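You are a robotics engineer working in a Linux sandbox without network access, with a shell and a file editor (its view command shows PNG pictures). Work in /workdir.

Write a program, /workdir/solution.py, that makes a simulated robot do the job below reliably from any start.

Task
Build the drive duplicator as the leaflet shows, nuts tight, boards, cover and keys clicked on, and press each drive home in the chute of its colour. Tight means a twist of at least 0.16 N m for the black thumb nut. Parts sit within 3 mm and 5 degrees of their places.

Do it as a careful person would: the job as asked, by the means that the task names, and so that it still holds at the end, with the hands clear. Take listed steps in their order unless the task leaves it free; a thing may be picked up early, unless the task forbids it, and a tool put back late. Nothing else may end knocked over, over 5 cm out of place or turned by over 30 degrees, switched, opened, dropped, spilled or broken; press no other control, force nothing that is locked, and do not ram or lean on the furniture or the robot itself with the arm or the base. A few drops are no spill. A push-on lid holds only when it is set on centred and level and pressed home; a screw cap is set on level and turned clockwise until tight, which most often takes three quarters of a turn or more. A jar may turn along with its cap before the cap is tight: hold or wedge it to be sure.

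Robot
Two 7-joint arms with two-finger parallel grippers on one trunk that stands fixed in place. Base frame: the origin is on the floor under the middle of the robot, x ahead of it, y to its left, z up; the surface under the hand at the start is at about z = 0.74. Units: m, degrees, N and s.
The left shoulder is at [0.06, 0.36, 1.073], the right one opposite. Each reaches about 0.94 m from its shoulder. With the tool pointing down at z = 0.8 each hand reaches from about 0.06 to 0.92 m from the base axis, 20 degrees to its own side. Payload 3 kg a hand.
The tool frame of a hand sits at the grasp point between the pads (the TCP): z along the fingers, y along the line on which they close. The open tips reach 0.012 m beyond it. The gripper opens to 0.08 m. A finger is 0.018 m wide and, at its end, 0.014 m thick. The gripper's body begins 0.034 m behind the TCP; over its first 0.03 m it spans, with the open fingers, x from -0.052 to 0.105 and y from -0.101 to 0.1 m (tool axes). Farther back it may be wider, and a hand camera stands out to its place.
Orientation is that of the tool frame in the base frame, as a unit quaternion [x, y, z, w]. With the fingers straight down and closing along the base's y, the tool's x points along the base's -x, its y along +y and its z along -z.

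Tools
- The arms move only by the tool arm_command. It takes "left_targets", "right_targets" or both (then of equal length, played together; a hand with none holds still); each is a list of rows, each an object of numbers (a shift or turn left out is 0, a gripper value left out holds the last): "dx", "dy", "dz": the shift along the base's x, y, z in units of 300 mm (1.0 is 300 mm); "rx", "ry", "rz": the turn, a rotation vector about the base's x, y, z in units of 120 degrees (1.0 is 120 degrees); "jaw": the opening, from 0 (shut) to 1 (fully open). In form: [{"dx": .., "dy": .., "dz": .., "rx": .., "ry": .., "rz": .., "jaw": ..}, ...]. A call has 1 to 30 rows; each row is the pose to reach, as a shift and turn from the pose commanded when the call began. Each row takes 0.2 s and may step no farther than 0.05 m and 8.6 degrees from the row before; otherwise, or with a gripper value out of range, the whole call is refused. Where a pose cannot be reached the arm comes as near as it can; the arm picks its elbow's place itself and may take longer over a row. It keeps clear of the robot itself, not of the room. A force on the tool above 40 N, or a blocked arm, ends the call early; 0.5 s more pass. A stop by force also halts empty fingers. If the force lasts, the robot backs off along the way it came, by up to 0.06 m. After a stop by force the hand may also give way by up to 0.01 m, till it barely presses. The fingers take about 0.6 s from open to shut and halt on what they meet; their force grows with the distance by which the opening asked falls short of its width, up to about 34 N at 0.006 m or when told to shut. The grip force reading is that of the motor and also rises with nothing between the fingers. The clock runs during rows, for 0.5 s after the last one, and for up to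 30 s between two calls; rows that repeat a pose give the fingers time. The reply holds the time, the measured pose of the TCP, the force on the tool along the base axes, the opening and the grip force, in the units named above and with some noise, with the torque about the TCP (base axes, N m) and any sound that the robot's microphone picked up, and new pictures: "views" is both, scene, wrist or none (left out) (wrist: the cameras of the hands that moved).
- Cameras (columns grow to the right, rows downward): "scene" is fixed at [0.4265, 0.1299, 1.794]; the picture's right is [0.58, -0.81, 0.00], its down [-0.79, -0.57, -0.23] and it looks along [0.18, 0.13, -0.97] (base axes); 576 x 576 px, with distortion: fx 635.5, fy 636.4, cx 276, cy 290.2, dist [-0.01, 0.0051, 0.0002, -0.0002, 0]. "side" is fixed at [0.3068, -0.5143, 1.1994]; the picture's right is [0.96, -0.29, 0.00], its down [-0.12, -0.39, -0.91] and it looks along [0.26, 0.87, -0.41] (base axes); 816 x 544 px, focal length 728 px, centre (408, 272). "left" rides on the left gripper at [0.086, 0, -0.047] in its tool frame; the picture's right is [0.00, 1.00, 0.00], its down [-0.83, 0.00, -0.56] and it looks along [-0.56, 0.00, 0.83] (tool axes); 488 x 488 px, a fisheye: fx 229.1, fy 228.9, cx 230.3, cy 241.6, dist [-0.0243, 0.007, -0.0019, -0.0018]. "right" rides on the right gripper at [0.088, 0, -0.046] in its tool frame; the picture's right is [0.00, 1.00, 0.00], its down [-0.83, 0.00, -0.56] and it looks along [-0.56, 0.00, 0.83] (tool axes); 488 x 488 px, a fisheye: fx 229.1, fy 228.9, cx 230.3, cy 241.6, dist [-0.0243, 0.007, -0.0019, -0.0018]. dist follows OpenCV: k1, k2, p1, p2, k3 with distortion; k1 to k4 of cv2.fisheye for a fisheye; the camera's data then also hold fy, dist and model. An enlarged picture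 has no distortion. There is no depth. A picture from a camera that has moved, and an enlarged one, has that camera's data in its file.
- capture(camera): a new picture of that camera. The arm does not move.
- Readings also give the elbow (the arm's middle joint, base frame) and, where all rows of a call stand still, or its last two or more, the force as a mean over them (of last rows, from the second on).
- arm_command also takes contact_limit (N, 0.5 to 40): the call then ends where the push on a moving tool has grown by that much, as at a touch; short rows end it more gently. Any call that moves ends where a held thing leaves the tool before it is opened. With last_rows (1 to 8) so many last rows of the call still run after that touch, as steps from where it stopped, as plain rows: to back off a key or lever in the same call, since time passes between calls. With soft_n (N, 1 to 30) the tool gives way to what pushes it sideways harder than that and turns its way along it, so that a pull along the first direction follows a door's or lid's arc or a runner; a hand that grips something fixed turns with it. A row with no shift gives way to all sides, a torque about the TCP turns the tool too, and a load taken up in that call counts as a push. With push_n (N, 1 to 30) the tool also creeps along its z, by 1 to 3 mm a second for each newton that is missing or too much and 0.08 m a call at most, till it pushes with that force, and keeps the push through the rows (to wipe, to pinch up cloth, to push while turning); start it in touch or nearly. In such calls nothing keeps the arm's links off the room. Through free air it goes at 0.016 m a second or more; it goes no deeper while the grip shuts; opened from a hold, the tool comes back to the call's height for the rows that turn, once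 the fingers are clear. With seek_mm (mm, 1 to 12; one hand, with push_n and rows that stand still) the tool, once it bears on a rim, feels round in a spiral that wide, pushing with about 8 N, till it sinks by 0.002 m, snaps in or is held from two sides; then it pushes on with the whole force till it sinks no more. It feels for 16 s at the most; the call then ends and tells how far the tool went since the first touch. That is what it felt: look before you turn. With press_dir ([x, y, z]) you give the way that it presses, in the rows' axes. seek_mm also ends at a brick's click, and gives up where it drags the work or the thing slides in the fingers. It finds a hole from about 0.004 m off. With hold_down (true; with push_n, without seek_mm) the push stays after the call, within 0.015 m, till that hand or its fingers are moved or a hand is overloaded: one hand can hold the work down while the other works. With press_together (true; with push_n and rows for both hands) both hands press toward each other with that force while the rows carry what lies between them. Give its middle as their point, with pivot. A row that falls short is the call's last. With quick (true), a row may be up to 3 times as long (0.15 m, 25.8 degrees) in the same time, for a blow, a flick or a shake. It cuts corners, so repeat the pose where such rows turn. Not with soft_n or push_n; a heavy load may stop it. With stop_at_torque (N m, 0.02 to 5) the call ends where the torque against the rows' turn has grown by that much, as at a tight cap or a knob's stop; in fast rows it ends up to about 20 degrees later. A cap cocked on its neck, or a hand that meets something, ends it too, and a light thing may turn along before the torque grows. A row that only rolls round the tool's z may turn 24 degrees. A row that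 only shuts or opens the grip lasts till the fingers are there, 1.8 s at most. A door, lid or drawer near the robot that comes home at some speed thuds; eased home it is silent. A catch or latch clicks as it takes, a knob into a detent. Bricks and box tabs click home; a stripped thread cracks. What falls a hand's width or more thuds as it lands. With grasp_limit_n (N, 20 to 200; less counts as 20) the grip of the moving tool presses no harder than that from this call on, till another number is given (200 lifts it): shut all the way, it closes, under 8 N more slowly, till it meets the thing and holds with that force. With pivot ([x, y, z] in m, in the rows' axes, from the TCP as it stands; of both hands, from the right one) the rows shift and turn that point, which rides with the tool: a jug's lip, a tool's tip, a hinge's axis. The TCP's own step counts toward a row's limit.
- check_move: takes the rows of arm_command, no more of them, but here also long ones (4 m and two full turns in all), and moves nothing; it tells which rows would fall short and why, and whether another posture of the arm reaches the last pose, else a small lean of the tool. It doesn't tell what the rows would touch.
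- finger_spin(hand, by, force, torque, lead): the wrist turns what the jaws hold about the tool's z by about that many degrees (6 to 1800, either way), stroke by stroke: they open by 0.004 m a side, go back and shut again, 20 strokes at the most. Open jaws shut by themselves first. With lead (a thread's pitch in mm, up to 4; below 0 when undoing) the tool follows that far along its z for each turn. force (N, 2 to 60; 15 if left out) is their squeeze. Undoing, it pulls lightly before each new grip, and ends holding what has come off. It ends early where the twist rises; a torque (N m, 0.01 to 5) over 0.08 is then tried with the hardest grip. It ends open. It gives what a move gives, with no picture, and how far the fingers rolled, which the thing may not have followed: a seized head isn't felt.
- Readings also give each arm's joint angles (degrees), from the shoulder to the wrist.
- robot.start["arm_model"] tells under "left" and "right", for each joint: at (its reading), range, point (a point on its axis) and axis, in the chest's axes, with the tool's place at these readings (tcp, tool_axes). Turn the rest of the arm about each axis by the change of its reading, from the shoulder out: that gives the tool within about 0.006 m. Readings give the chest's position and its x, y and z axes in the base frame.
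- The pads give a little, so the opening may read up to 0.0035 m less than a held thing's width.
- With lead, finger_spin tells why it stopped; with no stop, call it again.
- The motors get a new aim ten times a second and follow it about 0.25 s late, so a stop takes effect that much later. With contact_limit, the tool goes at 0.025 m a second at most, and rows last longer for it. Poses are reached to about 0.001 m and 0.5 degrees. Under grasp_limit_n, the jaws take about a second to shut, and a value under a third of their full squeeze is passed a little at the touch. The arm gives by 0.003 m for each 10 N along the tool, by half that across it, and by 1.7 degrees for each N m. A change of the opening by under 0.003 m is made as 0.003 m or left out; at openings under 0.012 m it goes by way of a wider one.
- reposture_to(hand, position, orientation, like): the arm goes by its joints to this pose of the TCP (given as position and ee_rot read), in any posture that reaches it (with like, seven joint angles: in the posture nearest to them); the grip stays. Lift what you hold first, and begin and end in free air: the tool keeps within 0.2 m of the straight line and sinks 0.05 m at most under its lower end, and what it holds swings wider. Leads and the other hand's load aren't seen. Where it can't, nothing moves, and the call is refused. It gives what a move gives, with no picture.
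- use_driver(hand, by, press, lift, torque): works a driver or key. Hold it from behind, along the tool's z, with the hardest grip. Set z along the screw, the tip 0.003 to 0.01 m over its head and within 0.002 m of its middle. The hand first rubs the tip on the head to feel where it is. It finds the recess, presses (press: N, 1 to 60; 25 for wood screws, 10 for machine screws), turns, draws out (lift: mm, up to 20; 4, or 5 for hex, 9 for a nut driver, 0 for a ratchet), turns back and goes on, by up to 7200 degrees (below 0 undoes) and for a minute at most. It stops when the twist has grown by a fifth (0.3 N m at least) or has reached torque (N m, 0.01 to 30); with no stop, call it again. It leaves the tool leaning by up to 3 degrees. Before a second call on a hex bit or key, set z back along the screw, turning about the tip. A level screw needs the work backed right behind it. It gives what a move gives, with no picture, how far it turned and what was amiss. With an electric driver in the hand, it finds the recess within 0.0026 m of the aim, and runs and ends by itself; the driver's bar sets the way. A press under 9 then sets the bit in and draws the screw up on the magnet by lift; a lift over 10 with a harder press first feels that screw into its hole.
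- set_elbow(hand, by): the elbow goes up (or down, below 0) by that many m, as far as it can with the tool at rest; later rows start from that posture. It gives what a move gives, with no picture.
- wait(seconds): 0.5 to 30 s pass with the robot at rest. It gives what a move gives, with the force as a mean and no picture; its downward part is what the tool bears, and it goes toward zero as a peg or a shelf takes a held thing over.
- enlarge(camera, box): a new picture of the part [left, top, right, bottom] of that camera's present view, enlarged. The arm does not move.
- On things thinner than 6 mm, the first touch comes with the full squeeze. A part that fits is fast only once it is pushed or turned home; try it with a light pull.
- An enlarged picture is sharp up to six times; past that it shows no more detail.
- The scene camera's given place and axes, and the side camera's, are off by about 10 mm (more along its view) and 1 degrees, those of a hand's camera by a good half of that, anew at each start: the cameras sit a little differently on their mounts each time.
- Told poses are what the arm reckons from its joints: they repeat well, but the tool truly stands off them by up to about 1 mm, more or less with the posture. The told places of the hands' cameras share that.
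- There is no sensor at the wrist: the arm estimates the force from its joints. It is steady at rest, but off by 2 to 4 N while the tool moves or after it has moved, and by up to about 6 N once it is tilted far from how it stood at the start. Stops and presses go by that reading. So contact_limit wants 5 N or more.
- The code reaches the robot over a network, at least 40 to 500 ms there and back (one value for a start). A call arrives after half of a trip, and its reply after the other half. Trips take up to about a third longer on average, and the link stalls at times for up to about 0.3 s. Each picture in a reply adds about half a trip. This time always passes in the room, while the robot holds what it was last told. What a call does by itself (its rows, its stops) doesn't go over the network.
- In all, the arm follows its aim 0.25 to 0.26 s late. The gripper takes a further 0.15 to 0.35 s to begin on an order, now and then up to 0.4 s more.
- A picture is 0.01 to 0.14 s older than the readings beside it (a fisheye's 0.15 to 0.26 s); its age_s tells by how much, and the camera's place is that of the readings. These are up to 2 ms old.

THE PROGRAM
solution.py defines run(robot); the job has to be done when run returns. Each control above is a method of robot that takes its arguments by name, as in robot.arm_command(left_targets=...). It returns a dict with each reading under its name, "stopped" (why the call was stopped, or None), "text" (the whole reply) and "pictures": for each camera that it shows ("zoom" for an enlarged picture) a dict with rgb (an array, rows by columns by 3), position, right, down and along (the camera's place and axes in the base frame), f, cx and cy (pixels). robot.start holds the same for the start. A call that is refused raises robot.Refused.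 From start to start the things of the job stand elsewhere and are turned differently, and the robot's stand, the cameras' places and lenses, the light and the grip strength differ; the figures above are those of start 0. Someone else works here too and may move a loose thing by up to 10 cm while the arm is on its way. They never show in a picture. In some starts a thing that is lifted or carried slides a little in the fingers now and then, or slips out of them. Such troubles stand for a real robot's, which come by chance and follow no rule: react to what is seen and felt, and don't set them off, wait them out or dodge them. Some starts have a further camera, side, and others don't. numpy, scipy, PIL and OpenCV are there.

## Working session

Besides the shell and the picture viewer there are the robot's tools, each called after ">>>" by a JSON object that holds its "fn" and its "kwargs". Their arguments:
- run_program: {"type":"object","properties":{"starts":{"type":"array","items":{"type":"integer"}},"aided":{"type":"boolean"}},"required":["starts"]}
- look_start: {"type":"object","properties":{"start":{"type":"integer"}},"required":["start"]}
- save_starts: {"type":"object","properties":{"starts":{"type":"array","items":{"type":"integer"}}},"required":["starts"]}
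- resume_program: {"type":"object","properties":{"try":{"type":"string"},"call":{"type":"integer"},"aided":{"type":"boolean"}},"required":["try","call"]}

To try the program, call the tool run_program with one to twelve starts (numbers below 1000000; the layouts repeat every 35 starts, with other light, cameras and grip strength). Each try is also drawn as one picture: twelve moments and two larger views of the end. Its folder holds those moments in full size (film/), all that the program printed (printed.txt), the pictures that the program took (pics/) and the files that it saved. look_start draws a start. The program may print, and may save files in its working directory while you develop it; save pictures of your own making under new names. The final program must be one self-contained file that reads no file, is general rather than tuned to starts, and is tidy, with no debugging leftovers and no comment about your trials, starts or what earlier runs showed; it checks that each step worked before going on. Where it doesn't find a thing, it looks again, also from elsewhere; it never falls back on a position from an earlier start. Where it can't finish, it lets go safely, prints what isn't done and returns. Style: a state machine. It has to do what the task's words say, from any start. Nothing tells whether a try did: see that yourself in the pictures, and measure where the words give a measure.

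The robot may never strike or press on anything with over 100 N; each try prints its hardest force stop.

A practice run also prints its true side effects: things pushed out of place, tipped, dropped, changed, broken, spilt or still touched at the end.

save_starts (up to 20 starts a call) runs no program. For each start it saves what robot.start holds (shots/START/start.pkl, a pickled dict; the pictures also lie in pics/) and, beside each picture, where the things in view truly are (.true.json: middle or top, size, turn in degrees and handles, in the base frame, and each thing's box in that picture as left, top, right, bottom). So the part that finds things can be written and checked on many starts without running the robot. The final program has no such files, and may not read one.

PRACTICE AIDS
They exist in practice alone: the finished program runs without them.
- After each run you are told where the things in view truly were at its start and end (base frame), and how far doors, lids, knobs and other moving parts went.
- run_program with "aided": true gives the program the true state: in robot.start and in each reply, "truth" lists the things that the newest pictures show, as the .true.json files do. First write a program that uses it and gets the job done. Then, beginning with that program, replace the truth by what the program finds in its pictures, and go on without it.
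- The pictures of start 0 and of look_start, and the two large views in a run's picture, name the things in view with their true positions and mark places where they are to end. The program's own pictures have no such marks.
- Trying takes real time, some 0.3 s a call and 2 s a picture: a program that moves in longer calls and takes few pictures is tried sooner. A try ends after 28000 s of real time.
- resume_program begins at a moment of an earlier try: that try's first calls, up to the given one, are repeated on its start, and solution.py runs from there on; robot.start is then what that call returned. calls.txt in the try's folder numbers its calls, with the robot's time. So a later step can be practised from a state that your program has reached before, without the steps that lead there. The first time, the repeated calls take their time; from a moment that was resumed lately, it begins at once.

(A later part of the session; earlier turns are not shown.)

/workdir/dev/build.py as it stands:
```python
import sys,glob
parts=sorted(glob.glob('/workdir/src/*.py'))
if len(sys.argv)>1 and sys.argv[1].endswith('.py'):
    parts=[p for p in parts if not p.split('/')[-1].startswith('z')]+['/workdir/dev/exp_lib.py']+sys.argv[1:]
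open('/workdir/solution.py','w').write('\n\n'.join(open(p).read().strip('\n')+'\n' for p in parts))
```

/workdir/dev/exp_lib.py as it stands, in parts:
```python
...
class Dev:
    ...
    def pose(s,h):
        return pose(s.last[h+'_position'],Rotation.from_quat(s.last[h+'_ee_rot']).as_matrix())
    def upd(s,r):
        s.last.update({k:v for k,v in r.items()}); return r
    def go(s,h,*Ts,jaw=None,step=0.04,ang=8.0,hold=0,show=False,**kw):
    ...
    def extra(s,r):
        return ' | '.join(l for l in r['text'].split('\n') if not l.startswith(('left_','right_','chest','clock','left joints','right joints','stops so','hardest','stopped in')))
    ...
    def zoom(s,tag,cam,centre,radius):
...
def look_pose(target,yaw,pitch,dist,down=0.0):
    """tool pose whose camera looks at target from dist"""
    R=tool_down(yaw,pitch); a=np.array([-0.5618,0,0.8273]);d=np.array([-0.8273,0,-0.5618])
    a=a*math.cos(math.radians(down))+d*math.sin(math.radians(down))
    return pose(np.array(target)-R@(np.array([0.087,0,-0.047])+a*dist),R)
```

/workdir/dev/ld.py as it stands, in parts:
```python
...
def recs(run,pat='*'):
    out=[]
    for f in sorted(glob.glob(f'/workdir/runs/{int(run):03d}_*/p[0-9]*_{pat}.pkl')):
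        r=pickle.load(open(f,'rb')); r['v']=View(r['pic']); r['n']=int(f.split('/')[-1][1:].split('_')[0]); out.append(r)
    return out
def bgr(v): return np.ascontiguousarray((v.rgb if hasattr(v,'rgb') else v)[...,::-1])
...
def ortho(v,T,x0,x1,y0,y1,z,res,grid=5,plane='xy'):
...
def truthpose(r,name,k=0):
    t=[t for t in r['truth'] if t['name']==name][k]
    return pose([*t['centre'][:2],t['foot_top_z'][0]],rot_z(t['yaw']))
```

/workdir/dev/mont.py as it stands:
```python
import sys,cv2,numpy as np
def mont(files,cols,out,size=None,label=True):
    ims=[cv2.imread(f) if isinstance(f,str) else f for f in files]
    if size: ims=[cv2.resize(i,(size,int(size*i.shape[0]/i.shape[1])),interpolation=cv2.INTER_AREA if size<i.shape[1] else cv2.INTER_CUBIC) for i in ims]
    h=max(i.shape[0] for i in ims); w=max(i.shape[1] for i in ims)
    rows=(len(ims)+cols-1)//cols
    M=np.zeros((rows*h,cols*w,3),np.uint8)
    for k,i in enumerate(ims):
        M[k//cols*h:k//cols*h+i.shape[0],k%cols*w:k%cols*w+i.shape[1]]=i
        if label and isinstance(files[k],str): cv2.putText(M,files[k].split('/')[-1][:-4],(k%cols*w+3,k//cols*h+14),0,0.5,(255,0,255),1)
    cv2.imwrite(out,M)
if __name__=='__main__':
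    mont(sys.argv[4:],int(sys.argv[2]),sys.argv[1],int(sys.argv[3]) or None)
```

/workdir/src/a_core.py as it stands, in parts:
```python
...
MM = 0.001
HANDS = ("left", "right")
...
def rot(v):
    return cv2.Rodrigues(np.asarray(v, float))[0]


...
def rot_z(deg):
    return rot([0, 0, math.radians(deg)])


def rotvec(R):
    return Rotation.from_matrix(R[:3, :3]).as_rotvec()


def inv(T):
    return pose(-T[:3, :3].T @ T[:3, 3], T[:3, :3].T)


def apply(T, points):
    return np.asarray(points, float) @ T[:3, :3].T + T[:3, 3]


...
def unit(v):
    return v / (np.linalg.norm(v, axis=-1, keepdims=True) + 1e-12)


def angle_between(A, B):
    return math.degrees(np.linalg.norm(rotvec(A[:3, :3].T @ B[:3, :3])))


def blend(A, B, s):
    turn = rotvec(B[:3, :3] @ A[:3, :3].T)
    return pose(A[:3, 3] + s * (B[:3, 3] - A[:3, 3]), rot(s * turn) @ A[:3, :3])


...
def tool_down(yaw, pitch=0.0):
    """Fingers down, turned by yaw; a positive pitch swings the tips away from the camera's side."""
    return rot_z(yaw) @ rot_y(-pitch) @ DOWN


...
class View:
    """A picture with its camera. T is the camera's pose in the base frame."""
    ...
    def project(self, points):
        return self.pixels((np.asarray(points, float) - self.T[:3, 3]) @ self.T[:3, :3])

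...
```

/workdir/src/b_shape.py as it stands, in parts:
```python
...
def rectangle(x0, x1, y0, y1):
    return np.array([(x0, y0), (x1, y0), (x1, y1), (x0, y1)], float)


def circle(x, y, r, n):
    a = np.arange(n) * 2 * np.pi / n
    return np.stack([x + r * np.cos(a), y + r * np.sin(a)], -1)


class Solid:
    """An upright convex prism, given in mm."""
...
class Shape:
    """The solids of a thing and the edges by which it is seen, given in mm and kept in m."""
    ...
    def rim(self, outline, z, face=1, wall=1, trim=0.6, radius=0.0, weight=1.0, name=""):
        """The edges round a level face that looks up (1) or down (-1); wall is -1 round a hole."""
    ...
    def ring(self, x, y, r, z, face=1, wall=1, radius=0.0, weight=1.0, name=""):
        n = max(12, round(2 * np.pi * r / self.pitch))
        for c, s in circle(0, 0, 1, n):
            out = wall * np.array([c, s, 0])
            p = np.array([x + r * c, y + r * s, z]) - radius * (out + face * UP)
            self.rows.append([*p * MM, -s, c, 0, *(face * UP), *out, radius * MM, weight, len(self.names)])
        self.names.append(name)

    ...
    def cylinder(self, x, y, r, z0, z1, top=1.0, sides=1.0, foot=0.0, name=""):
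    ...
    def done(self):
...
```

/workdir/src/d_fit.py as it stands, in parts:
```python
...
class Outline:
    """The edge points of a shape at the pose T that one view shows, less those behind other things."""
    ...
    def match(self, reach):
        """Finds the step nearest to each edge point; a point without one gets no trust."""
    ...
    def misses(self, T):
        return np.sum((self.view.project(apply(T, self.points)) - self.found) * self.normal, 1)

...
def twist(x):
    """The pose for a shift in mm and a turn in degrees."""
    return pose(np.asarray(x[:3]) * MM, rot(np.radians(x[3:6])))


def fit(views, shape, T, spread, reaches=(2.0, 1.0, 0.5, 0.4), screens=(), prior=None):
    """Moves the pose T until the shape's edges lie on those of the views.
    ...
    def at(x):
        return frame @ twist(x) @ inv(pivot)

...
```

View /workdir/v/a.png

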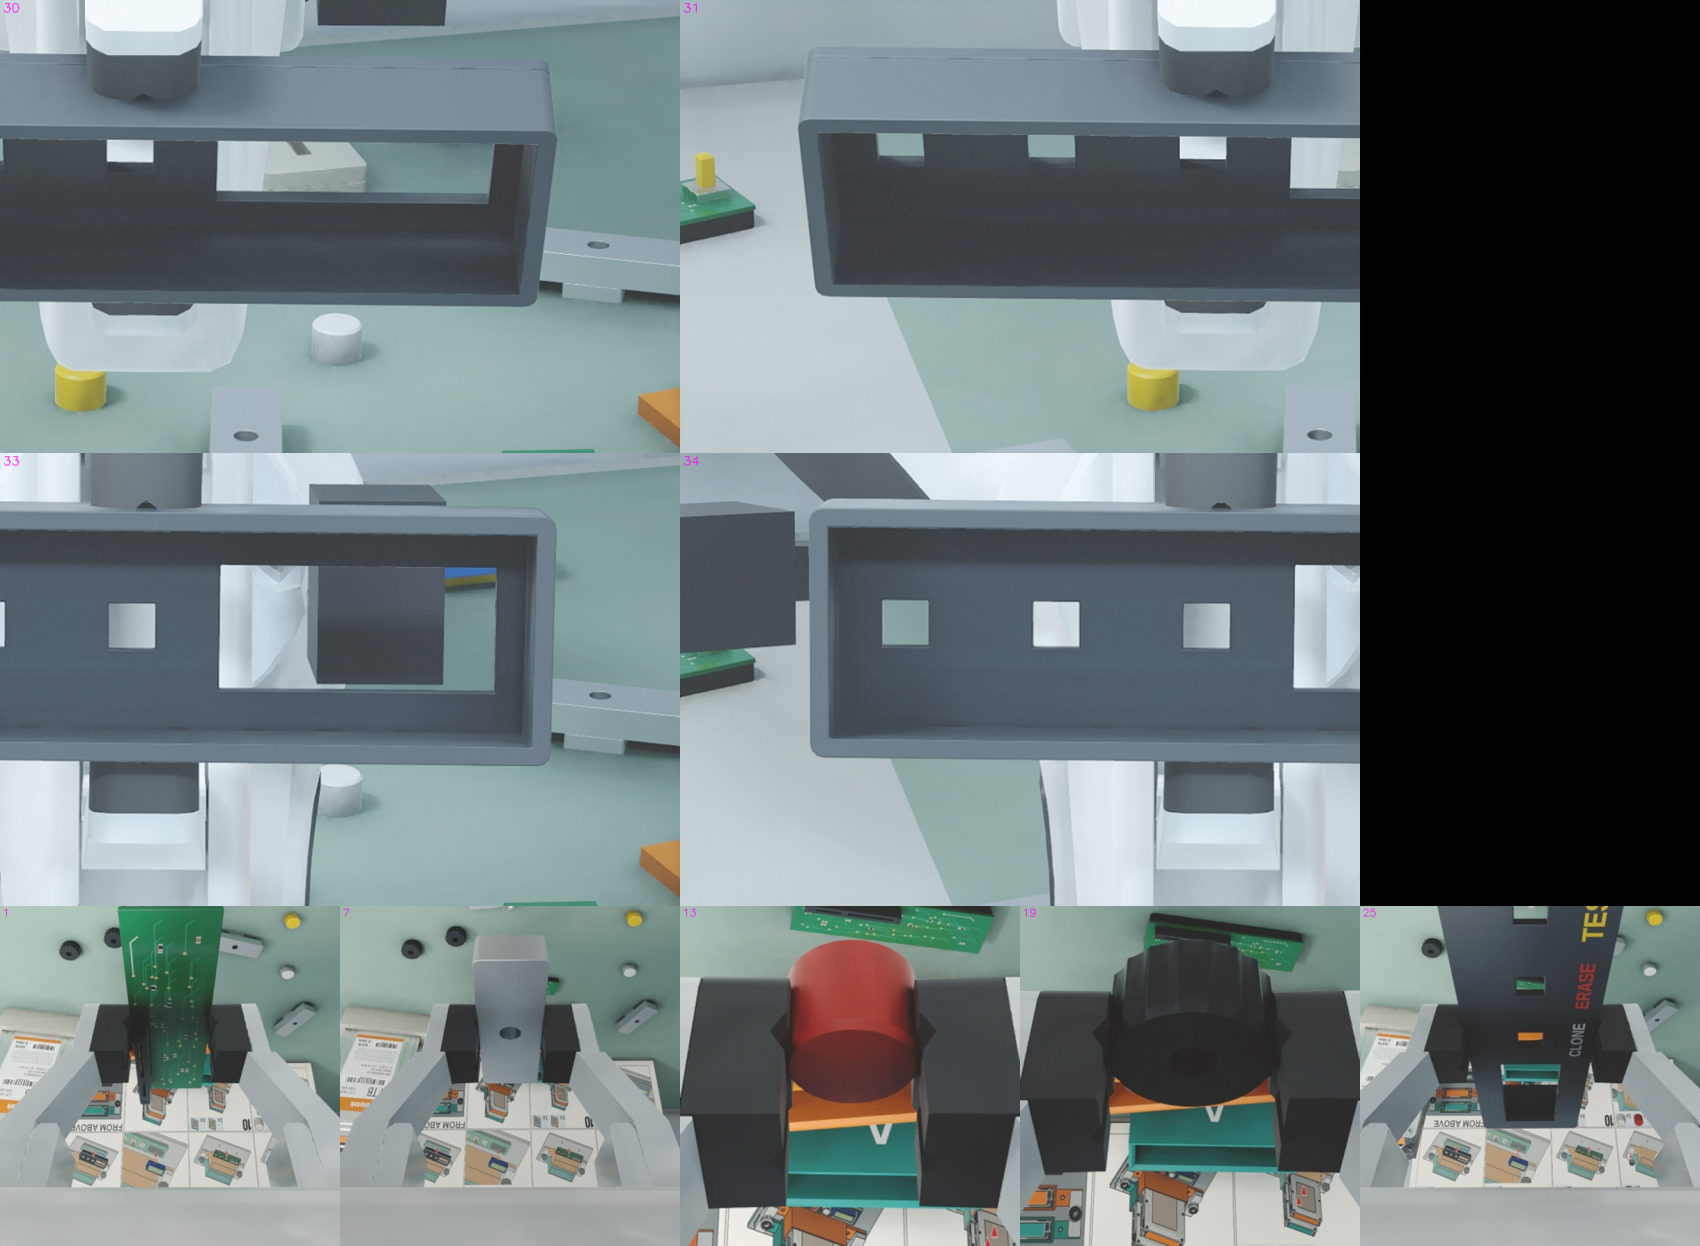

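```bash
cd /workdir; python3 - <<'E'
exec(open('/workdir/dev/ld.py').read())
st=pickle.load(open('shots/1/start.pkl','rb'))
class K:
    def __init__(s,m,chest):
        s.at=np.radians(m['at']);s.pt=np.array(m['point'])+chest;s.ax=unit(np.array(m['axis']));s.rng=np.radians(m['range'])
        u,_,vt=np.linalg.svd(np.array(m['tool_axes']).T); s.T=pose(np.array(m['tcp'])+chest,u@vt)
    def fk(s,q):
        M=np.eye(4);P=[];A=[];Ms=[]
        for i in range(7):
            P.append(apply(M,s.pt[i]));A.append(M[:3,:3]@s.ax[i])
            R=rot(s.ax[i]*(q[i]-s.at[i]));M=M@pose(s.pt[i]-R@s.pt[i],R);Ms.append(M)
        T=M@s.T;P=np.array(P);A=np.array(A)
        return T,np.vstack([np.cross(A,T[:3,3]-P).T,A.T]),P,A
k=K(st['arm_model']['left'],np.array(st['chest position']))
R=recs(5); S=[R[i] for i in (0,10,15,20,25,30,35,40,45,50,55)]
for r in S[:3]:
    T=k.fk(np.radians(r['q']['left']))[0]; print((T[:3,3]-r['tool']['left'][:3,3])*1e3,angle_between(T,r['tool']['left']))
for a,b in zip(S,S[1:]):
    q=np.radians(a['q']['left'])
    for s in np.linspace(0,1,30)[1:]:
        G=blend(a['tool']['left'],b['tool']['left'],s)
        for _ in range(2):
            T,J,P,A=k.fk(q); e=np.r_[G[:3,3]-T[:3,3],rotvec(G[:3,:3]@T[:3,:3].T)]
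            q=q+J.T@np.linalg.solve(J@J.T+1e-5*np.eye(6),e)
    print(np.degrees(q).round(1),(np.degrees(q)-b['q']['left']).round(1))
# sphere overlay
ims=[]
for s,cam in [(1,'side'),(4,'scene'),(6,'scene'),(2,'scene'),(7,'scene'),(22,'scene')]:
    st=pickle.load(open(f'shots/{s}/start.pkl','rb')); v=View(st['pictures'][cam]); im=bgr(v).copy()
    for h in HANDS:
        k=K(st['arm_model'][h],np.array(st['chest position'])); T,J,P,A=k.fk(k.at)
        W=P[5];fa=unit(P[4]-P[3]);fa=A[4]*np.sign(A[4]@fa);side=A[5];z=T[:3,2];F=T[:3,3]-0.207*z
        sp=[(W,.06),(W+.075*side,.06),(W-.22*fa,.065),(W-.17*fa+.05*side,.05),(W-.11*fa+.085*side,.04),(W-.06*fa+.09*side,.042),(F-.035*z,.052),(F+.02*z,.052),(F+.07*z,.05),(P[3]+.05*A[3],.06),(P[3]-.05*A[3],.06)]
        for c,r in sp:
            u=v.project(c);dd=(c-v.T[:3,3])@v.T[:3,2]
            if dd>0.1: cv2.circle(im,(int(u[0]),int(u[1])),int(v.f[0]*r/dd),(0,0,255) if h=='left' else (255,0,0),1)
    ims.append(im[:,:576])
mont(ims,3,'v/a.png',400)
E
```

```text
[ 0.653 -0.024  0.521] 0.13500768900782273
[ 0.826 -0.338  0.723] 0.1871314532897953
[ 0.351  0.413 -1.119] 0.15500655159603827
[ 10.4  22.7  11.9 113.4  -6.5  44.8  26.2] [-0.   0.   0.   0.1 -0.   0.1 -0. ]
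[ 9.6 50.2 12.5 63.5 -1.2 90.6 19.6] [-0.1 -0.1  0.2  0.1 -0.2  0.  -0. ]
[ 21.7  27.2   3.  105.6  -1.6  47.3  75.5] [-0.2  0.1  0.2 -0.1 -0.1  0.1  0.1]
[  6.4  29.2   7.8 103.   28.4  50.3  74.3] [-0.2 -0.   0.1  0.1 -0.1 -0.   0. ]
[ -7.7  18.1  22.8 131.1   3.4  19.3 -35.1] [-0.4  0.1  0.4  0.1 -0.3 -0.   0.2]
[ -5.2  29.1  22.8 105.4 -14.5  48.4 -65.5] [-0.1  0.   0.1  0.1 -0.1 -0.   0. ]
[ 19.4  41.6  13.8  81.  -35.   78.5 -45.3] [-0.  -0.   0.1  0.  -0.1  0.   0.1]
[  -9.3   36.6   29.1   88.7  -19.4   59.7 -110.3] [ 1.1 -0.4 -1.3  0.1  1.  -0.2 -0.5]
[ -10.7   27.4   31.8  114.8  -43.8   28.6 -127.8] [-0.2  0.1  0.2 -0.1 -0.2  0.1  0.1]
[ -0.   26.6  21.3  99.5 -21.8  60.9 -58.8] [-0.3  0.1  0.4 -0.  -0.3  0.   0.2]
```

View /workdir/v/a.png

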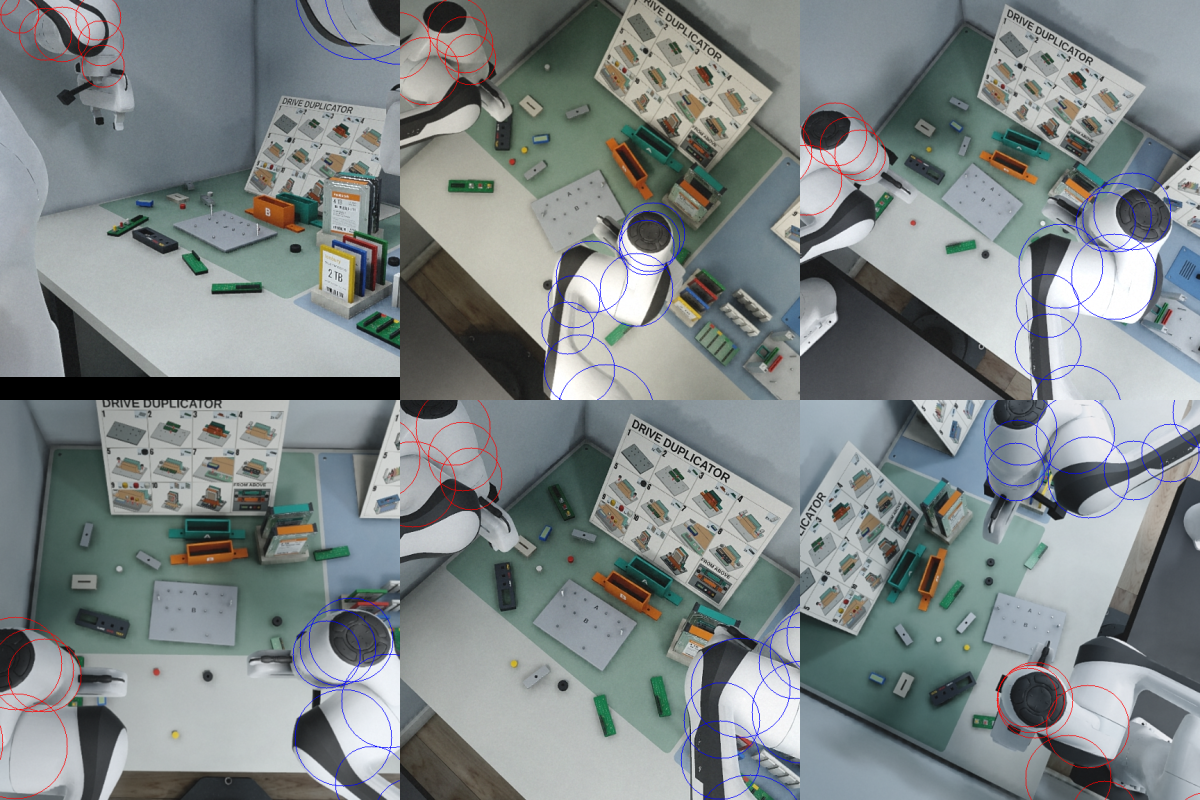

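```bash
cd /workdir
python3 - <<'E'
exec(open('/workdir/dev/ld.py').read())
R=recs(5)
E=twist([-4.272,1.178,4.6,0.023,0.152,-0.133])
for r in R: r['v'].T=r['v'].told@E
s=Shape(2); s.solids.append(Solid(rectangle(-104,104,-75,75),2,8)); s.rim(rectangle(-104,104,-75,75),8,trim=5,radius=2); s.rim(rectangle(-104,104,-75,75),2,face=-1,trim=5,radius=2); s.done()
T0=truthpose(R[0],'duplicator base')
vs=[R[i]['v'] for i in (15,16,17,18)]
T,sc=fit(vs,s,T0,[3,3,.1,.1,.1,2],reaches=(3,2,1,.5,.4)); print(sc,(inv(T0)@T)[:3,3]*1e3,np.degrees(rotvec(inv(T0)@T)))
a=np.hstack([ortho(vs[1],T,-110,0,-10,80,8,0.14),ortho(vs[2],T,0,110,-10,80,8,0.14)])
b=ortho(vs[3],T,-110,110,-80,-25,8,0.14)
cv2.imwrite('v/a.png',np.vstack([a,b[:,:a.shape[1]]]))
E
```

```text
0.0 [0. 0. 0.] [0. 0. 0.]
```

View /workdir/v/a.png

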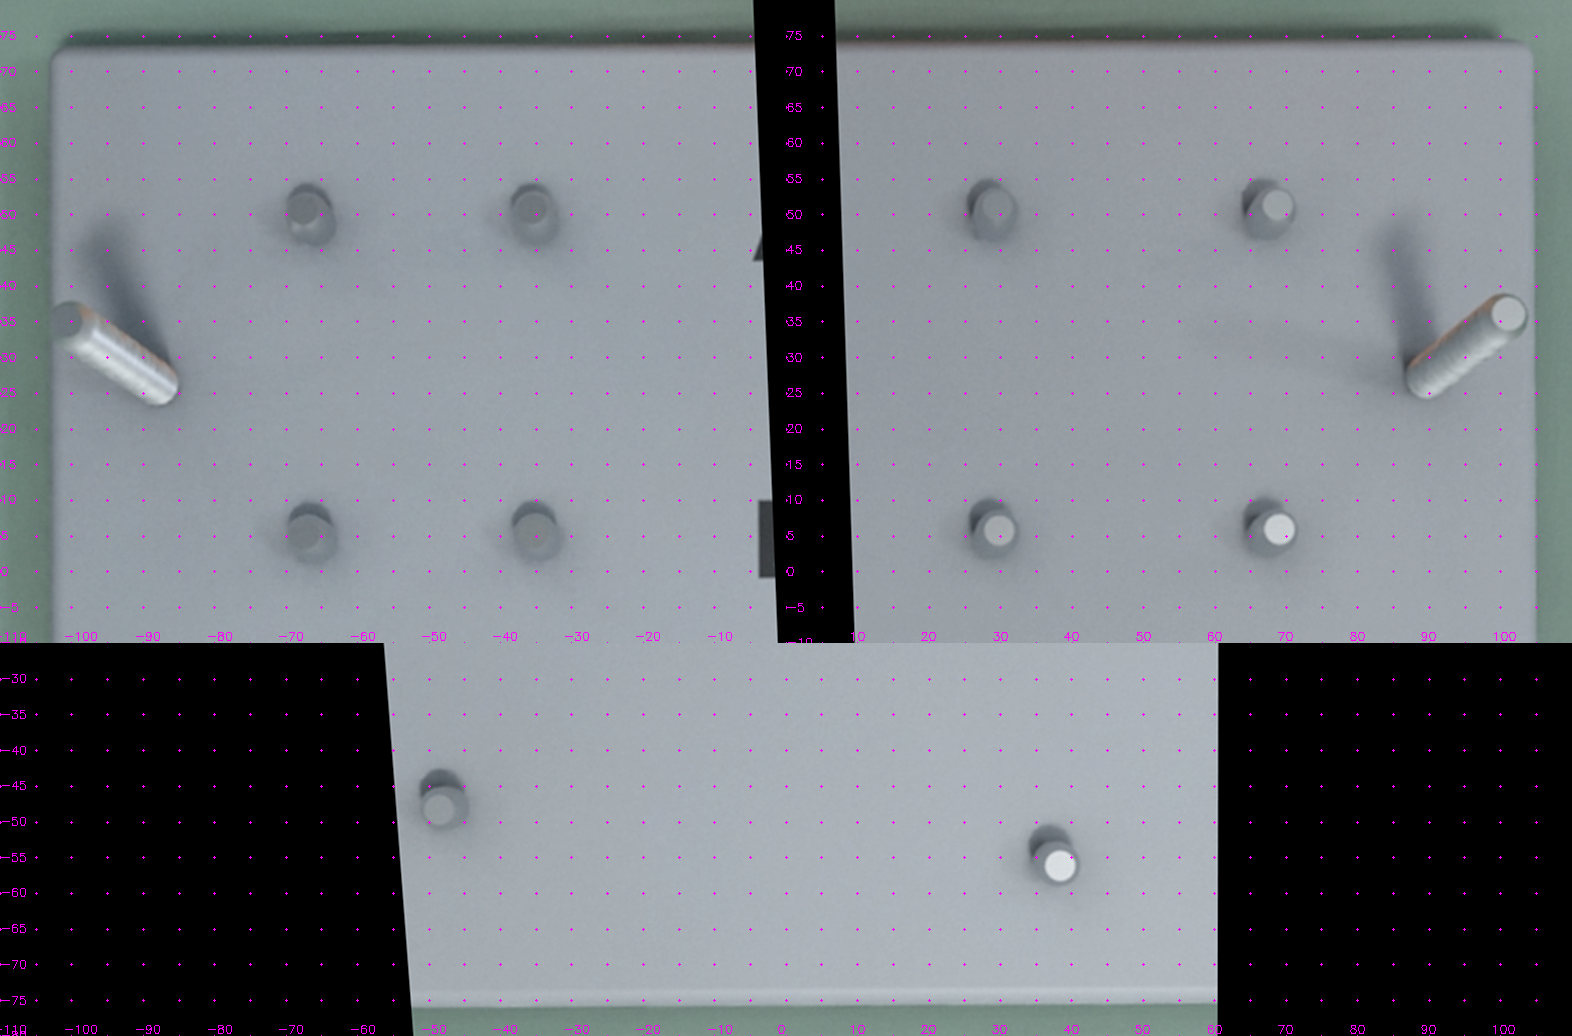

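```bash
cd /workdir; cat > dev/tune.py <<'E'
def stations(R):
    out=[]
    for r in R:
        if out and np.abs(out[-1][0]['v'].told-r['v'].told).max()<0.002 and np.abs(out[-1][0]['tool']['left']-r['tool']['left']).max()<0.002: out[-1].append(r)
        else: out.append([r])
    return out
def tune(shape,items,reach=0.8,thr=0.0,merge=True):
    """items: list of (views,T,screens). prints per-edge offset"""
    rows={}
    for vs,T,scr in items:
        for v in vs:
            o=Outline(v,shape,T,scr,most=3000)
            if len(o.index)<3: continue
            o.match(max(2,reach*o.scale))
            r=o.misses(T)
            out=(shape.a+shape.b)[o.index]*[1,1,0]; out=unit(out)
            def d(dp): return (np.sum((v.project(apply(T,o.points+dp*1e-5))-o.found)*o.normal,1)-r)/0.01
            J=np.stack([d(np.eye(3)[0]),d(np.eye(3)[1]),d(np.eye(3)[2]),d(out)],1)/o.scale
            for g in set(o.group):
                k=o.group==g; rows.setdefault(g,[]).append((J[k],r[k]/o.scale,o.trust[k]*min(o.scale,10)/10))
    for g in sorted(rows):
        J,r,t=(np.concatenate(a) for a in zip(*rows[g]))
        k=shape.group==g; P=shape.point[k]; ring=np.abs(shape.along[k].mean(0)).max()<0.5
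        if not ring: J=J[:,:3]
        x=np.zeros(J.shape[1])
        for _ in range(10):
            e=r+J@x; w=t/(1+(e/0.25)**2)**2
            x=-np.linalg.solve(J.T@(J*w[:,None])+0.3*np.eye(len(x)),J.T@(w*r))
        e=r+J@x
        if np.abs(x).max()>=thr: print('%-16s'%shape.names[g],'at',(P.mean(0)*1e3).round(1),'move',x.round(2),'n',len(r),'good %.2f'%np.mean((np.abs(e)<0.25)&(t>0.1)))
E
cat > dev/m1.py <<'E'
exec(open('/workdir/dev/ld.py').read());exec(open('/workdir/dev/tune.py').read())
R=recs(5)[10:]
E=twist([-4.272,1.178,4.6,0.023,0.152,-0.133])
for r in R: r['v'].T=r['v'].told@E
s=Shape(1); s.solids.append(Solid(rectangle(-103,103,-74,74),2.5,7.5)); s.rim(rectangle(-104,104,-75,75),8,trim=5,radius=2,name='top'); s.rim(rectangle(-104,104,-75,75),2,face=-1,trim=5,radius=2,name='foot')
for x,y in [(x,y) for y in (5,50) for x in(-67,-36,27,67)]+[(-48,-47),(37,-55)]:
    s.cylinder(x,y,3,8,12,top=0,sides=0,foot=1,name='peg'); s.ring(x,y,2,14,name='pegtop')
for x in(-89,89): s.cylinder(x,27.5,2.5,8,39,sides=0,foot=1,name='stud')
s.done()
T0=truthpose(R[0],'duplicator base')
items=[]
for st in stations(R):
    vs=[r['v'] for r in st if r['tag']=='basez']
    T,sc=fit(vs,s,T0,[1,1,1,.15,.15,.5],reaches=(2,1.5,1,.5,.4)); print(round(sc,2),(inv(T0)@T)[:3,3]*1e3,np.degrees(rotvec(inv(T0)@T)))
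    items.append((vs,T,()))
tune(s,items,1.2)
vs,T,_=items[4]
vs2,T2,_=items[0]
cv2.imwrite('v/a.png',np.hstack([ortho(vs2[0],T2,-110,-55,-2,45,27.5,0.07,plane='xz'),ortho(vs[0],T,-110,-55,-2,45,5,0.07,plane='xz')]))
E
python3 dev/m1.py
```

```text
0.71 [ 1.118 -0.895  1.375] [-0.131  0.14   0.356]
0.71 [ 1.177 -0.811  1.032] [ 0.023 -0.008  0.27 ]
0.68 [ 1.101 -1.116  0.62 ] [-0.092  0.064  0.345]
0.69 [ 1.068 -1.26   1.244] [-0.126  0.001  0.279]
0.62 [ 0.977 -0.033  0.852] [ 0.205 -0.015  0.42 ]
0.59 [-0.949 -0.33   1.366] [-0.007 -0.17   0.368]
0.58 [ 0.641 -0.813  0.499] [ 0.04  -0.007  0.202]
0.57 [ 0.181 -0.359  1.961] [-0.195 -0.163  0.337]
0.58 [ 1.046 -0.718  0.018] [-0.1   -0.115  0.334]
0.62 [-0.251 -0.44   0.916] [-0.01  -0.119  0.318]
top              at [ -0. -73.   6.] move [-0.   -0.01 -0.01] n 855 good 0.93
top              at [102.   0.   6.] move [-0.39  0.    1.03] n 896 good 0.43
top              at [ 0. 73.  6.] move [-0.    0.01  0.  ] n 1735 good 0.94
top              at [-102.    0.    6.] move [ 0.05 -0.    0.04] n 523 good 0.76
foot             at [ -0. -73.   4.] move [-0. -0. -0.] n 319 good 1.00
foot             at [102.   0.   4.] move [-0.01  0.    0.  ] n 76 good 0.97
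foot             at [ 0. 73.  4.] move [-0.  0. -0.] n 130 good 1.00
foot             at [-102.    0.    4.] move [ 0.01 -0.   -0.03] n 355 good 0.86
peg foot         at [-67.   5.   8.] move [0.32 0.03 0.03 0.11] n 78 good 0.37
pegtop           at [-67.   5.  14.] move [ 0.17  0.16 -0.22  0.04] n 130 good 0.25
peg foot         at [-36.   5.   8.] move [0.33 0.22 0.3  0.17] n 136 good 0.41
pegtop           at [-36.   5.  14.] move [ 0.06  0.11 -0.17 -0.03] n 247 good 0.27
peg foot         at [27.  5.  8.] move [ 0.27  0.12 -0.02  0.01] n 142 good 0.38
pegtop           at [27.  5. 14.] move [ 0.17  0.31 -0.33  0.13] n 252 good 0.31
peg foot         at [67.  5.  8.] move [-0.24  0.12  0.23 -0.22] n 112 good 0.29
pegtop           at [67.  5. 14.] move [-0.08  0.15  0.24 -0.01] n 156 good 0.35
peg foot         at [-67.  50.   8.] move [ 0.25 -0.35  0.06  0.22] n 81 good 0.47
pegtop           at [-67.  50.  14.] move [ 0.36 -0.32 -0.19  0.09] n 130 good 0.36
peg foot         at [-36.  50.   8.] move [ 0.24 -0.14 -0.06  0.27] n 80 good 0.29
pegtop           at [-36.  50.  14.] move [ 0.25 -0.21 -0.27  0.08] n 130 good 0.29
peg foot         at [27. 50.  8.] move [ 0.24 -0.17  0.08  0.2 ] n 96 good 0.32
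pegtop           at [27. 50. 14.] move [ 0.12 -0.04 -0.32 -0.07] n 156 good 0.31
peg foot         at [67. 50.  8.] move [-0.16 -0.   -0.06  0.06] n 82 good 0.33
pegtop           at [67. 50. 14.] move [-0.12 -0.31 -0.08 -0.04] n 130 good 0.37
peg foot         at [-48. -47.   8.] move [-0.17  0.12  0.16 -0.19] n 91 good 0.40
pegtop           at [-48. -47.  14.] move [-0.11  0.01  0.52 -0.06] n 140 good 0.49
peg foot         at [ 37. -55.   8.] move [-0.11  0.02  0.03 -0.27] n 79 good 0.27
pegtop           at [ 37. -55.  14.] move [-0.13  0.01  0.2   0.09] n 140 good 0.31
stud top         at [-89.   27.5  39. ] move [ 0.15  0.03 -0.16 -0.04] n 160 good 0.11
stud foot        at [-89.   27.5   8. ] move [ 0.37 -0.05  0.13  0.17] n 70 good 0.47
stud top         at [89.  27.5 39. ] move [-0.13 -0.22  0.09 -0.22] n 160 good 0.28
stud foot        at [89.  27.5  8. ] move [-0.24 -0.1  -0.03 -0.09] n 73 good 0.32
```

View /workdir/v/a.png

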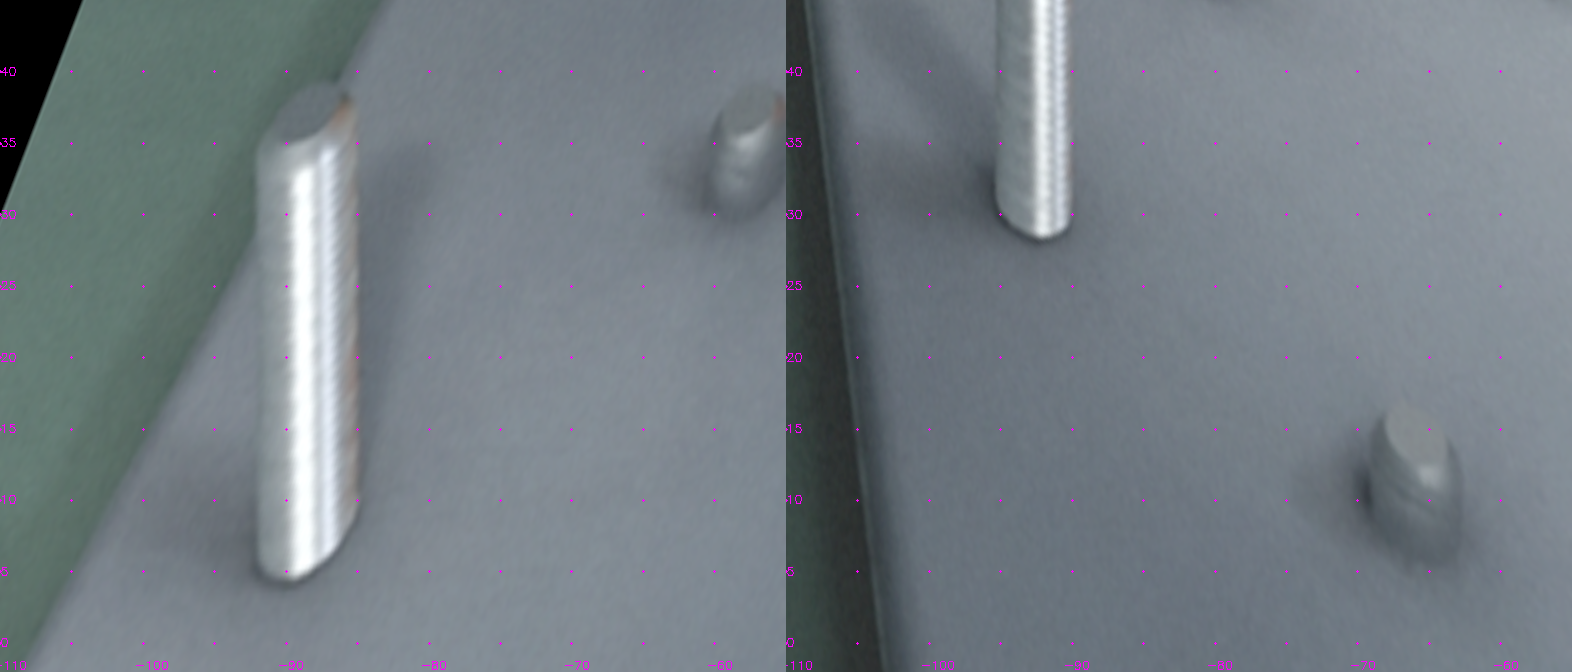

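```bash
cd /workdir; cat > dev/e4.py <<'E'
def run(robot):
    d=Dev(robot)
    T=robot.start['truth']
    b=[t for t in T if t['name']=='duplicator base'][0]['centre']
    key={444:22,523:15,660:14}[round(b[0]*1000)]
    d.go('right',pose([0.3,-0.6,1.05],tool_down(0)))
    def orbit(h,name,pt,rad,dist,views,subs=(),P=None):
        if P is None:
            r=robot.capture(camera='scene')
            ts=[t for t in r['truth'] if t['name']==name]
            if not ts: return
            ts.sort(key=lambda t:np.hypot(t['centre'][0]-0.55,t['centre'][1]-0.25)); t=ts[0]
            P=pose([*t['centre'][:2],0.74],rot_z(t['yaw']))
        c=apply(P,pt)
        cur=None
        for y,p in views:
            G=look_pose(c,y,p,dist); A=d.cmd[h]; zz=max(0.9,G[2,3])
            way=[pose([*A[:2,3],max(A[2,3],zz)],A[:3,:3]),pose([*G[:2,3],zz],G[:3,:3]),G] if cur is None else [G]
            r=d.go(h,*way,hold=2); cur=y
            if r['stopped']: return
            tag=name.split()[0]+name.split()[-1]
            d.zoom(tag,h,c,rad)
            for q,rr in subs: d.zoom(tag+'z',h,apply(P,q),rr)
        A=d.cmd[h]; 
        d.go(h,pose([*A[:2,3],max(0.95,A[2,3])],A[:3,:3]),pose([0.4,0.35 if h=='left' else -0.35,1.0],tool_down(-30 if h=='left' else 30)))
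        t0=d.last['clock'];q0=d.last[h+'_joint angles']
        r=d.upd(robot.set_elbow(hand=h,by=0.2)); print('elbow',r['clock']-t0,q0,r[h+'_joint angles'],d.extra(r))
    V=[(70,10),(20,20),(-20,-34),(-60,15),(-110,5),(-160,-5)]
    V2=[(60,0),(10,15),(-30,-34),(-70,10),(-120,-15)]
    h='left'
    d.go(h,pose([0.35,0.4,1.05],tool_down(0)))
    if key==22:
        S=[([x*MM,y*MM,0.012],0.026) for x,y in [(-52,27),(-80,27),(47,27),(80,27),(-48,-45),(37,-50)]]
        orbit(h,'duplicator base',[0,0,0.01],0.115,0.19,[(70,-10),(20,5),(-20,-34),(-70,5),(-120,0),(-170,-5)],[([x*MM,y*MM,0.012],0.048) for x,y in [(-62,27),(60,27),(-60,-50),(60,-50)]])
        orbit(h,'clamp bar',[0,0,0.008],0.036,0.15,V)
        orbit(h,'connector board',[0,0,0.008],0.05,0.15,V2,[([-0.022,0.005,0.01],0.028)])
        orbit(h,'black thumb nut',[0,0,0.006],0.018,0.15,V2)
        orbit(h,'white key cap',[0,0,0.005],0.016,0.15,V2)
    if key==14:
        orbit(h,'display module',[0,0,0.01],0.026,0.14,V)
        orbit(h,'switch board',[0,0,0.01],0.068,0.15,V[:5],[([-0.033,0,0.01],0.033),([0.03,0,0.01],0.034)])
        orbit(h,'red key cap',[0,0,0.005],0.016,0.15,V2[:4])
        d.go(h,pose([0.35,0.4,1.05],tool_down(0)))
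        for cam in('scene','side'):
            for p,rr in [((0.72,0.49,0.745),0.05),((0.82,-0.03,0.8),0.1),((0.99,0.2,0.85),0.25),((0.65,-0.25,0.78),0.16)]: d.zoom('ctx',cam,np.array(p),rr)
    if key==15:
        orbit(h,'orange drive chute',[0,0,0.03],0.11,0.2,[(50,0),(10,10),(-20,-10),(-50,5)],[([s*0.06,0,0.03],0.055) for s in(-1,1)])
        d.go(h,pose([0.35,0.4,1.05],tool_down(0)))
        orbit('right','target drive',[0,0.01,0.14],0.075,0.16,[(-60,0),(-20,-25),(20,10),(70,0),(110,-10)],[([0,0.02,0.06],0.09)])
    print('real',time.time()-d.t0,time.ctime())
E
python3 dev/build.py dev/e4.py
```

```text
(no output)
```

>>> {"fn": "run_program", "kwargs": {"starts": [22,14,15], "aided": true}}

```text
start 22: the program ran to its end; ended at 122 s after 95 calls; force stops 0; side effects: none; picture: runs/008_start22/film.png
truly, at the start (base frame, m): duplicator base middle [0.444, 0.168, 0.759], turned -173.0 degrees; orange drive chute middle [0.75, 0.15, 0.766], turned -82.0 degrees; teal drive chute middle [0.83, 0.166, 0.766], turned -92.0 degrees; clamp bar middle [0.602, 0.229, 0.747], turned -16.0 degrees; clamp bar middle [0.749, 0.333, 0.747], turned -119.0 degrees; connector board middle [0.499, -0.044, 0.747], turned 78.0 degrees; target drive middle [0.762, -0.029, 0.817], turned -102.0 degrees; connector board middle [0.677, 0.17, 0.747], turned 79.0 degrees; source drive middle [0.813, -0.04, 0.817], turned -102.0 degrees; black thumb nut middle [0.595, 0.088, 0.746], turned -21.0 degrees; black thumb nut middle [0.615, 0.032, 0.746], turned 15.0 degrees; switch board middle [0.413, 0.444, 0.751], turned 18.0 degrees; display module middle [0.759, 0.472, 0.748], turned 1.0 degrees; switch cover middle [0.557, 0.409, 0.748], turned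 52.0 degrees; white key cap middle [0.653, 0.304, 0.746], turned -152.0 degrees; red key cap middle [0.416, 0.308, 0.746], turned -8.0 degrees
truly, at the end (base frame, m): duplicator base middle [0.444, 0.168, 0.759], turned -173.0 degrees; orange drive chute middle [0.75, 0.15, 0.766], turned -82.0 degrees; teal drive chute middle [0.83, 0.166, 0.766], turned -92.0 degrees; clamp bar middle [0.602, 0.229, 0.747], turned -16.0 degrees; clamp bar middle [0.749, 0.333, 0.747], turned -119.0 degrees; connector board middle [0.499, -0.044, 0.747], turned 78.0 degrees; target drive middle [0.762, -0.029, 0.817], turned -102.0 degrees; connector board middle [0.677, 0.17, 0.747], turned 79.0 degrees; source drive middle [0.813, -0.04, 0.817], turned -102.0 degrees; black thumb nut middle [0.595, 0.088, 0.746], turned -21.0 degrees; black thumb nut middle [0.615, 0.032, 0.746], turned 15.0 degrees; switch board middle [0.413, 0.444, 0.751], turned 18.0 degrees; display module middle [0.759, 0.472, 0.748], turned 1.0 degrees; switch cover middle [0.557, 0.409, 0.748], turned 52.0 degrees; white key cap middle [0.653, 0.304, 0.746], turned -152.0 degrees; red key cap middle [0.416, 0.308, 0.746], turned -8.0 degrees
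elbow 1.8000000000000043 [-43.5, -44.4, 46.3, 159.1, 35.9, 60.3, -56.3] [-4.0, -32.3, 5.9, 161.2, 4.2, 51.1, -31.7] left hand out of reach, approached as far as the arm can: row 1
go left t=52.9 stopped stopped in row 3 (left hand): the arm was blocked; the commanded pose is now the measured one p [595.1 241.1 824.3] err [-8.3  8.3 -0.7] 42.50 F [-0.9, 0.8, -1.5] M [-0.09, -0.07, -0.06] w 0.08 0.0 the left forearm leant on something, up to 47 N
go left t=64.7 stopped None p [712.4 148.  811. ] err [-3.9  0.7  0.6] 3.40 F [-0.6, -0.2, -0.8] M [-0.06, -0.05, -0.02] w 0.08 0.1 left hand out of reach, approached as far as the arm can: row 8 (row 8: the arm is stretched; short by 0.004 m and 3.0 degrees)
elbow 1.3999999999999915 [-38.1, -40.9, 41.2, 159.5, 30.8, 57.6, -52.4] [-18.6, -34.2, 21.3, 160.8, 15.1, 52.3, -40.1] left hand out of reach, approached as far as the arm can: row 1
go left t=97.6 stopped stopped in row 14 (left hand): the arm was blocked (forearm on something outside); the commanded pose is now the measured one p [464.4 247.  981.5] err [  64.4 -103.   -18.5] 33.00 F [-0.2, 1.0, -0.1] M [-0.1, -0.02, -0.07] w 0.08 0.1 the left forearm leant on something, up to 79 N
elbow 1.7000000000000028 [-101.3, 27.6, 119.1, 146.2, -36.6, 55.8, -18.1] [-135.5, 15.5, 152.6, 147.9, -17.4, 48.5, -32.6] left hand out of reach, approached as far as the arm can: row 1
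elbow 1.7999999999999972 [-51.8, -51.5, 53.6, 158.1, 43.9, 66.1, -62.6] [-12.0, -33.0, 14.4, 161.0, 10.1, 51.7, -36.3] left hand out of reach, approached as far as the arm can: row 1
real 81.56784868240356 Wed Dec 30 00:35:19 2026

start 14: the program ran to its end; ended at 71 s after 55 calls; force stops 0; side effects: none; picture: runs/008_start14/film.png
truly, at the start (base frame, m): duplicator base middle [0.66, 0.167, 0.759], turned -81.0 degrees; orange drive chute middle [0.813, 0.217, 0.766], turned -89.0 degrees; teal drive chute middle [0.871, 0.202, 0.766], turned -90.0 degrees; clamp bar middle [0.85, 0.374, 0.747], turned 72.0 degrees; clamp bar middle [0.661, 0.566, 0.747], turned 152.0 degrees; connector board middle [0.503, -0.035, 0.747], turned -22.0 degrees; target drive middle [0.798, -0.035, 0.817], turned -82.0 degrees; connector board middle [0.609, -0.013, 0.747], turned 128.0 degrees; source drive middle [0.85, -0.027, 0.817], turned -82.0 degrees; black thumb nut middle [0.517, 0.136, 0.746], turned 155.0 degrees; black thumb nut middle [0.682, -0.059, 0.746], turned -167.0 degrees; switch board middle [0.461, 0.262, 0.751], turned -162.0 degrees; display module middle [0.526, 0.375, 0.748], turned 62.0 degrees; switch cover middle [0.642, 0.371, 0.748], turned -128.0 degrees; white key cap middle [0.723, 0.423, 0.746], turned 32.0 degrees; red key cap middle [0.515, 0.465, 0.746], turned -106.0 degrees
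truly, at the end (base frame, m): duplicator base middle [0.66, 0.167, 0.759], turned -81.0 degrees; orange drive chute middle [0.813, 0.217, 0.766], turned -89.0 degrees; teal drive chute middle [0.871, 0.202, 0.766], turned -90.0 degrees; clamp bar middle [0.85, 0.374, 0.747], turned 72.0 degrees; clamp bar middle [0.661, 0.566, 0.747], turned 152.0 degrees; connector board middle [0.503, -0.035, 0.747], turned -22.0 degrees; target drive middle [0.798, -0.035, 0.817], turned -82.0 degrees; connector board middle [0.609, -0.013, 0.747], turned 128.0 degrees; source drive middle [0.85, -0.027, 0.817], turned -82.0 degrees; black thumb nut middle [0.517, 0.136, 0.746], turned 155.0 degrees; black thumb nut middle [0.682, -0.059, 0.746], turned -167.0 degrees; switch board middle [0.461, 0.262, 0.751], turned -162.0 degrees; display module middle [0.526, 0.375, 0.748], turned 62.0 degrees; switch cover middle [0.642, 0.371, 0.748], turned -128.0 degrees; white key cap middle [0.723, 0.423, 0.746], turned 32.0 degrees; red key cap middle [0.515, 0.465, 0.746], turned -106.0 degrees
go left t=21.0 stopped stopped in row 2 (left hand): the arm was blocked (forearm on something outside); the commanded pose is now the measured one p [521.9 380.8 820.3] err [-3.3  8.   1. ] 47.95 F [0.0, 0.4, 0.2] M [-0.21, 0.21, 0.05] w 0.0799 0.0 the left forearm leant on something, up to 61 N
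elbow 1.3999999999999986 [-136.4, 42.3, 136.8, 159.4, -32.9, 58.7, -2.2] [-152.0, 35.7, 152.4, 160.5, -19.8, 53.6, -12.8] left hand out of reach, approached as far as the arm can: row 1
elbow 1.3999999999999915 [-137.0, 42.2, 137.4, 159.7, -32.9, 58.3, -2.7] [-153.3, 35.3, 153.8, 160.6, -18.8, 53.2, -13.8] left hand out of reach, approached as far as the arm can: row 1
real 45.974220275878906 Wed Dec 30 00:34:43 2026

start 15: the program ran to its end; ended at 53 s after 40 calls; force stops 0; side effects: none; picture: runs/008_start15/film.png
truly, at the start (base frame, m): duplicator base middle [0.523, 0.097, 0.759], turned -60.0 degrees; orange drive chute middle [0.801, 0.165, 0.766], turned -81.0 degrees; teal drive chute middle [0.868, 0.097, 0.766], turned -90.0 degrees; clamp bar middle [0.861, 0.314, 0.747], turned -109.0 degrees; clamp bar middle [0.519, 0.413, 0.747], turned -12.0 degrees; connector board middle [0.624, -0.102, 0.747], turned -92.0 degrees; target drive middle [0.722, -0.119, 0.817], turned -120.0 degrees; connector board middle [0.726, 0.16, 0.747], turned 104.0 degrees; source drive middle [0.767, -0.145, 0.817], turned -120.0 degrees; black thumb nut middle [0.697, -0.004, 0.746], turned -39.0 degrees; black thumb nut middle [0.788, 0.005, 0.746], turned 103.0 degrees; switch board middle [0.645, 0.336, 0.751], turned -127.0 degrees; display module middle [0.77, 0.495, 0.748], turned -37.0 degrees; switch cover middle [0.922, 0.412, 0.748], turned -41.0 degrees; white key cap middle [0.674, 0.139, 0.746], turned -44.0 degrees; red key cap middle [0.738, 0.321, 0.746], turned -152.0 degrees
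truly, at the end (base frame, m): duplicator base middle [0.523, 0.097, 0.759], turned -60.0 degrees; orange drive chute middle [0.801, 0.165, 0.766], turned -81.0 degrees; teal drive chute middle [0.868, 0.097, 0.766], turned -90.0 degrees; clamp bar middle [0.861, 0.314, 0.747], turned -109.0 degrees; clamp bar middle [0.519, 0.413, 0.747], turned -12.0 degrees; connector board middle [0.624, -0.102, 0.747], turned -92.0 degrees; target drive middle [0.722, -0.119, 0.817], turned -120.0 degrees; connector board middle [0.726, 0.16, 0.747], turned 104.0 degrees; source drive middle [0.767, -0.145, 0.817], turned -120.0 degrees; black thumb nut middle [0.697, -0.004, 0.746], turned -39.0 degrees; black thumb nut middle [0.788, 0.005, 0.746], turned 103.0 degrees; switch board middle [0.645, 0.336, 0.751], turned -127.0 degrees; display module middle [0.77, 0.495, 0.748], turned -37.0 degrees; switch cover middle [0.922, 0.412, 0.748], turned -41.0 degrees; white key cap middle [0.674, 0.139, 0.746], turned -44.0 degrees; red key cap middle [0.738, 0.321, 0.746], turned -152.0 degrees
elbow 1.3000000000000007 [-21.8, -34.9, 24.7, 160.6, 17.5, 53.0, -42.0] [-13.8, -33.2, 16.4, 160.9, 11.3, 51.9, -37.2] left hand out of reach, approached as far as the arm can: row 1
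go right t=36.7 stopped None p [ 758.1 -134.4  960.2] err [-4.   1.   1.6] 4.98 F [-0.3, 1.1, -2.1] M [0.22, 0.0, -0.14] w 0.08 0.1 right hand out of reach, approached as far as the arm can: row 6 (row 6: the arm is stretched; short by 0.004 m and 5.0 degrees)
elbow 1.1000000000000014 [-9.6, -32.5, 11.9, 160.8, 8.0, 51.6, -34.7] [-9.6, -32.5, 11.9, 160.8, 8.0, 51.6, -34.7] right hand out of reach, approached as far as the arm can: row 1
real 33.32305145263672 Wed Dec 30 00:34:31 2026
```

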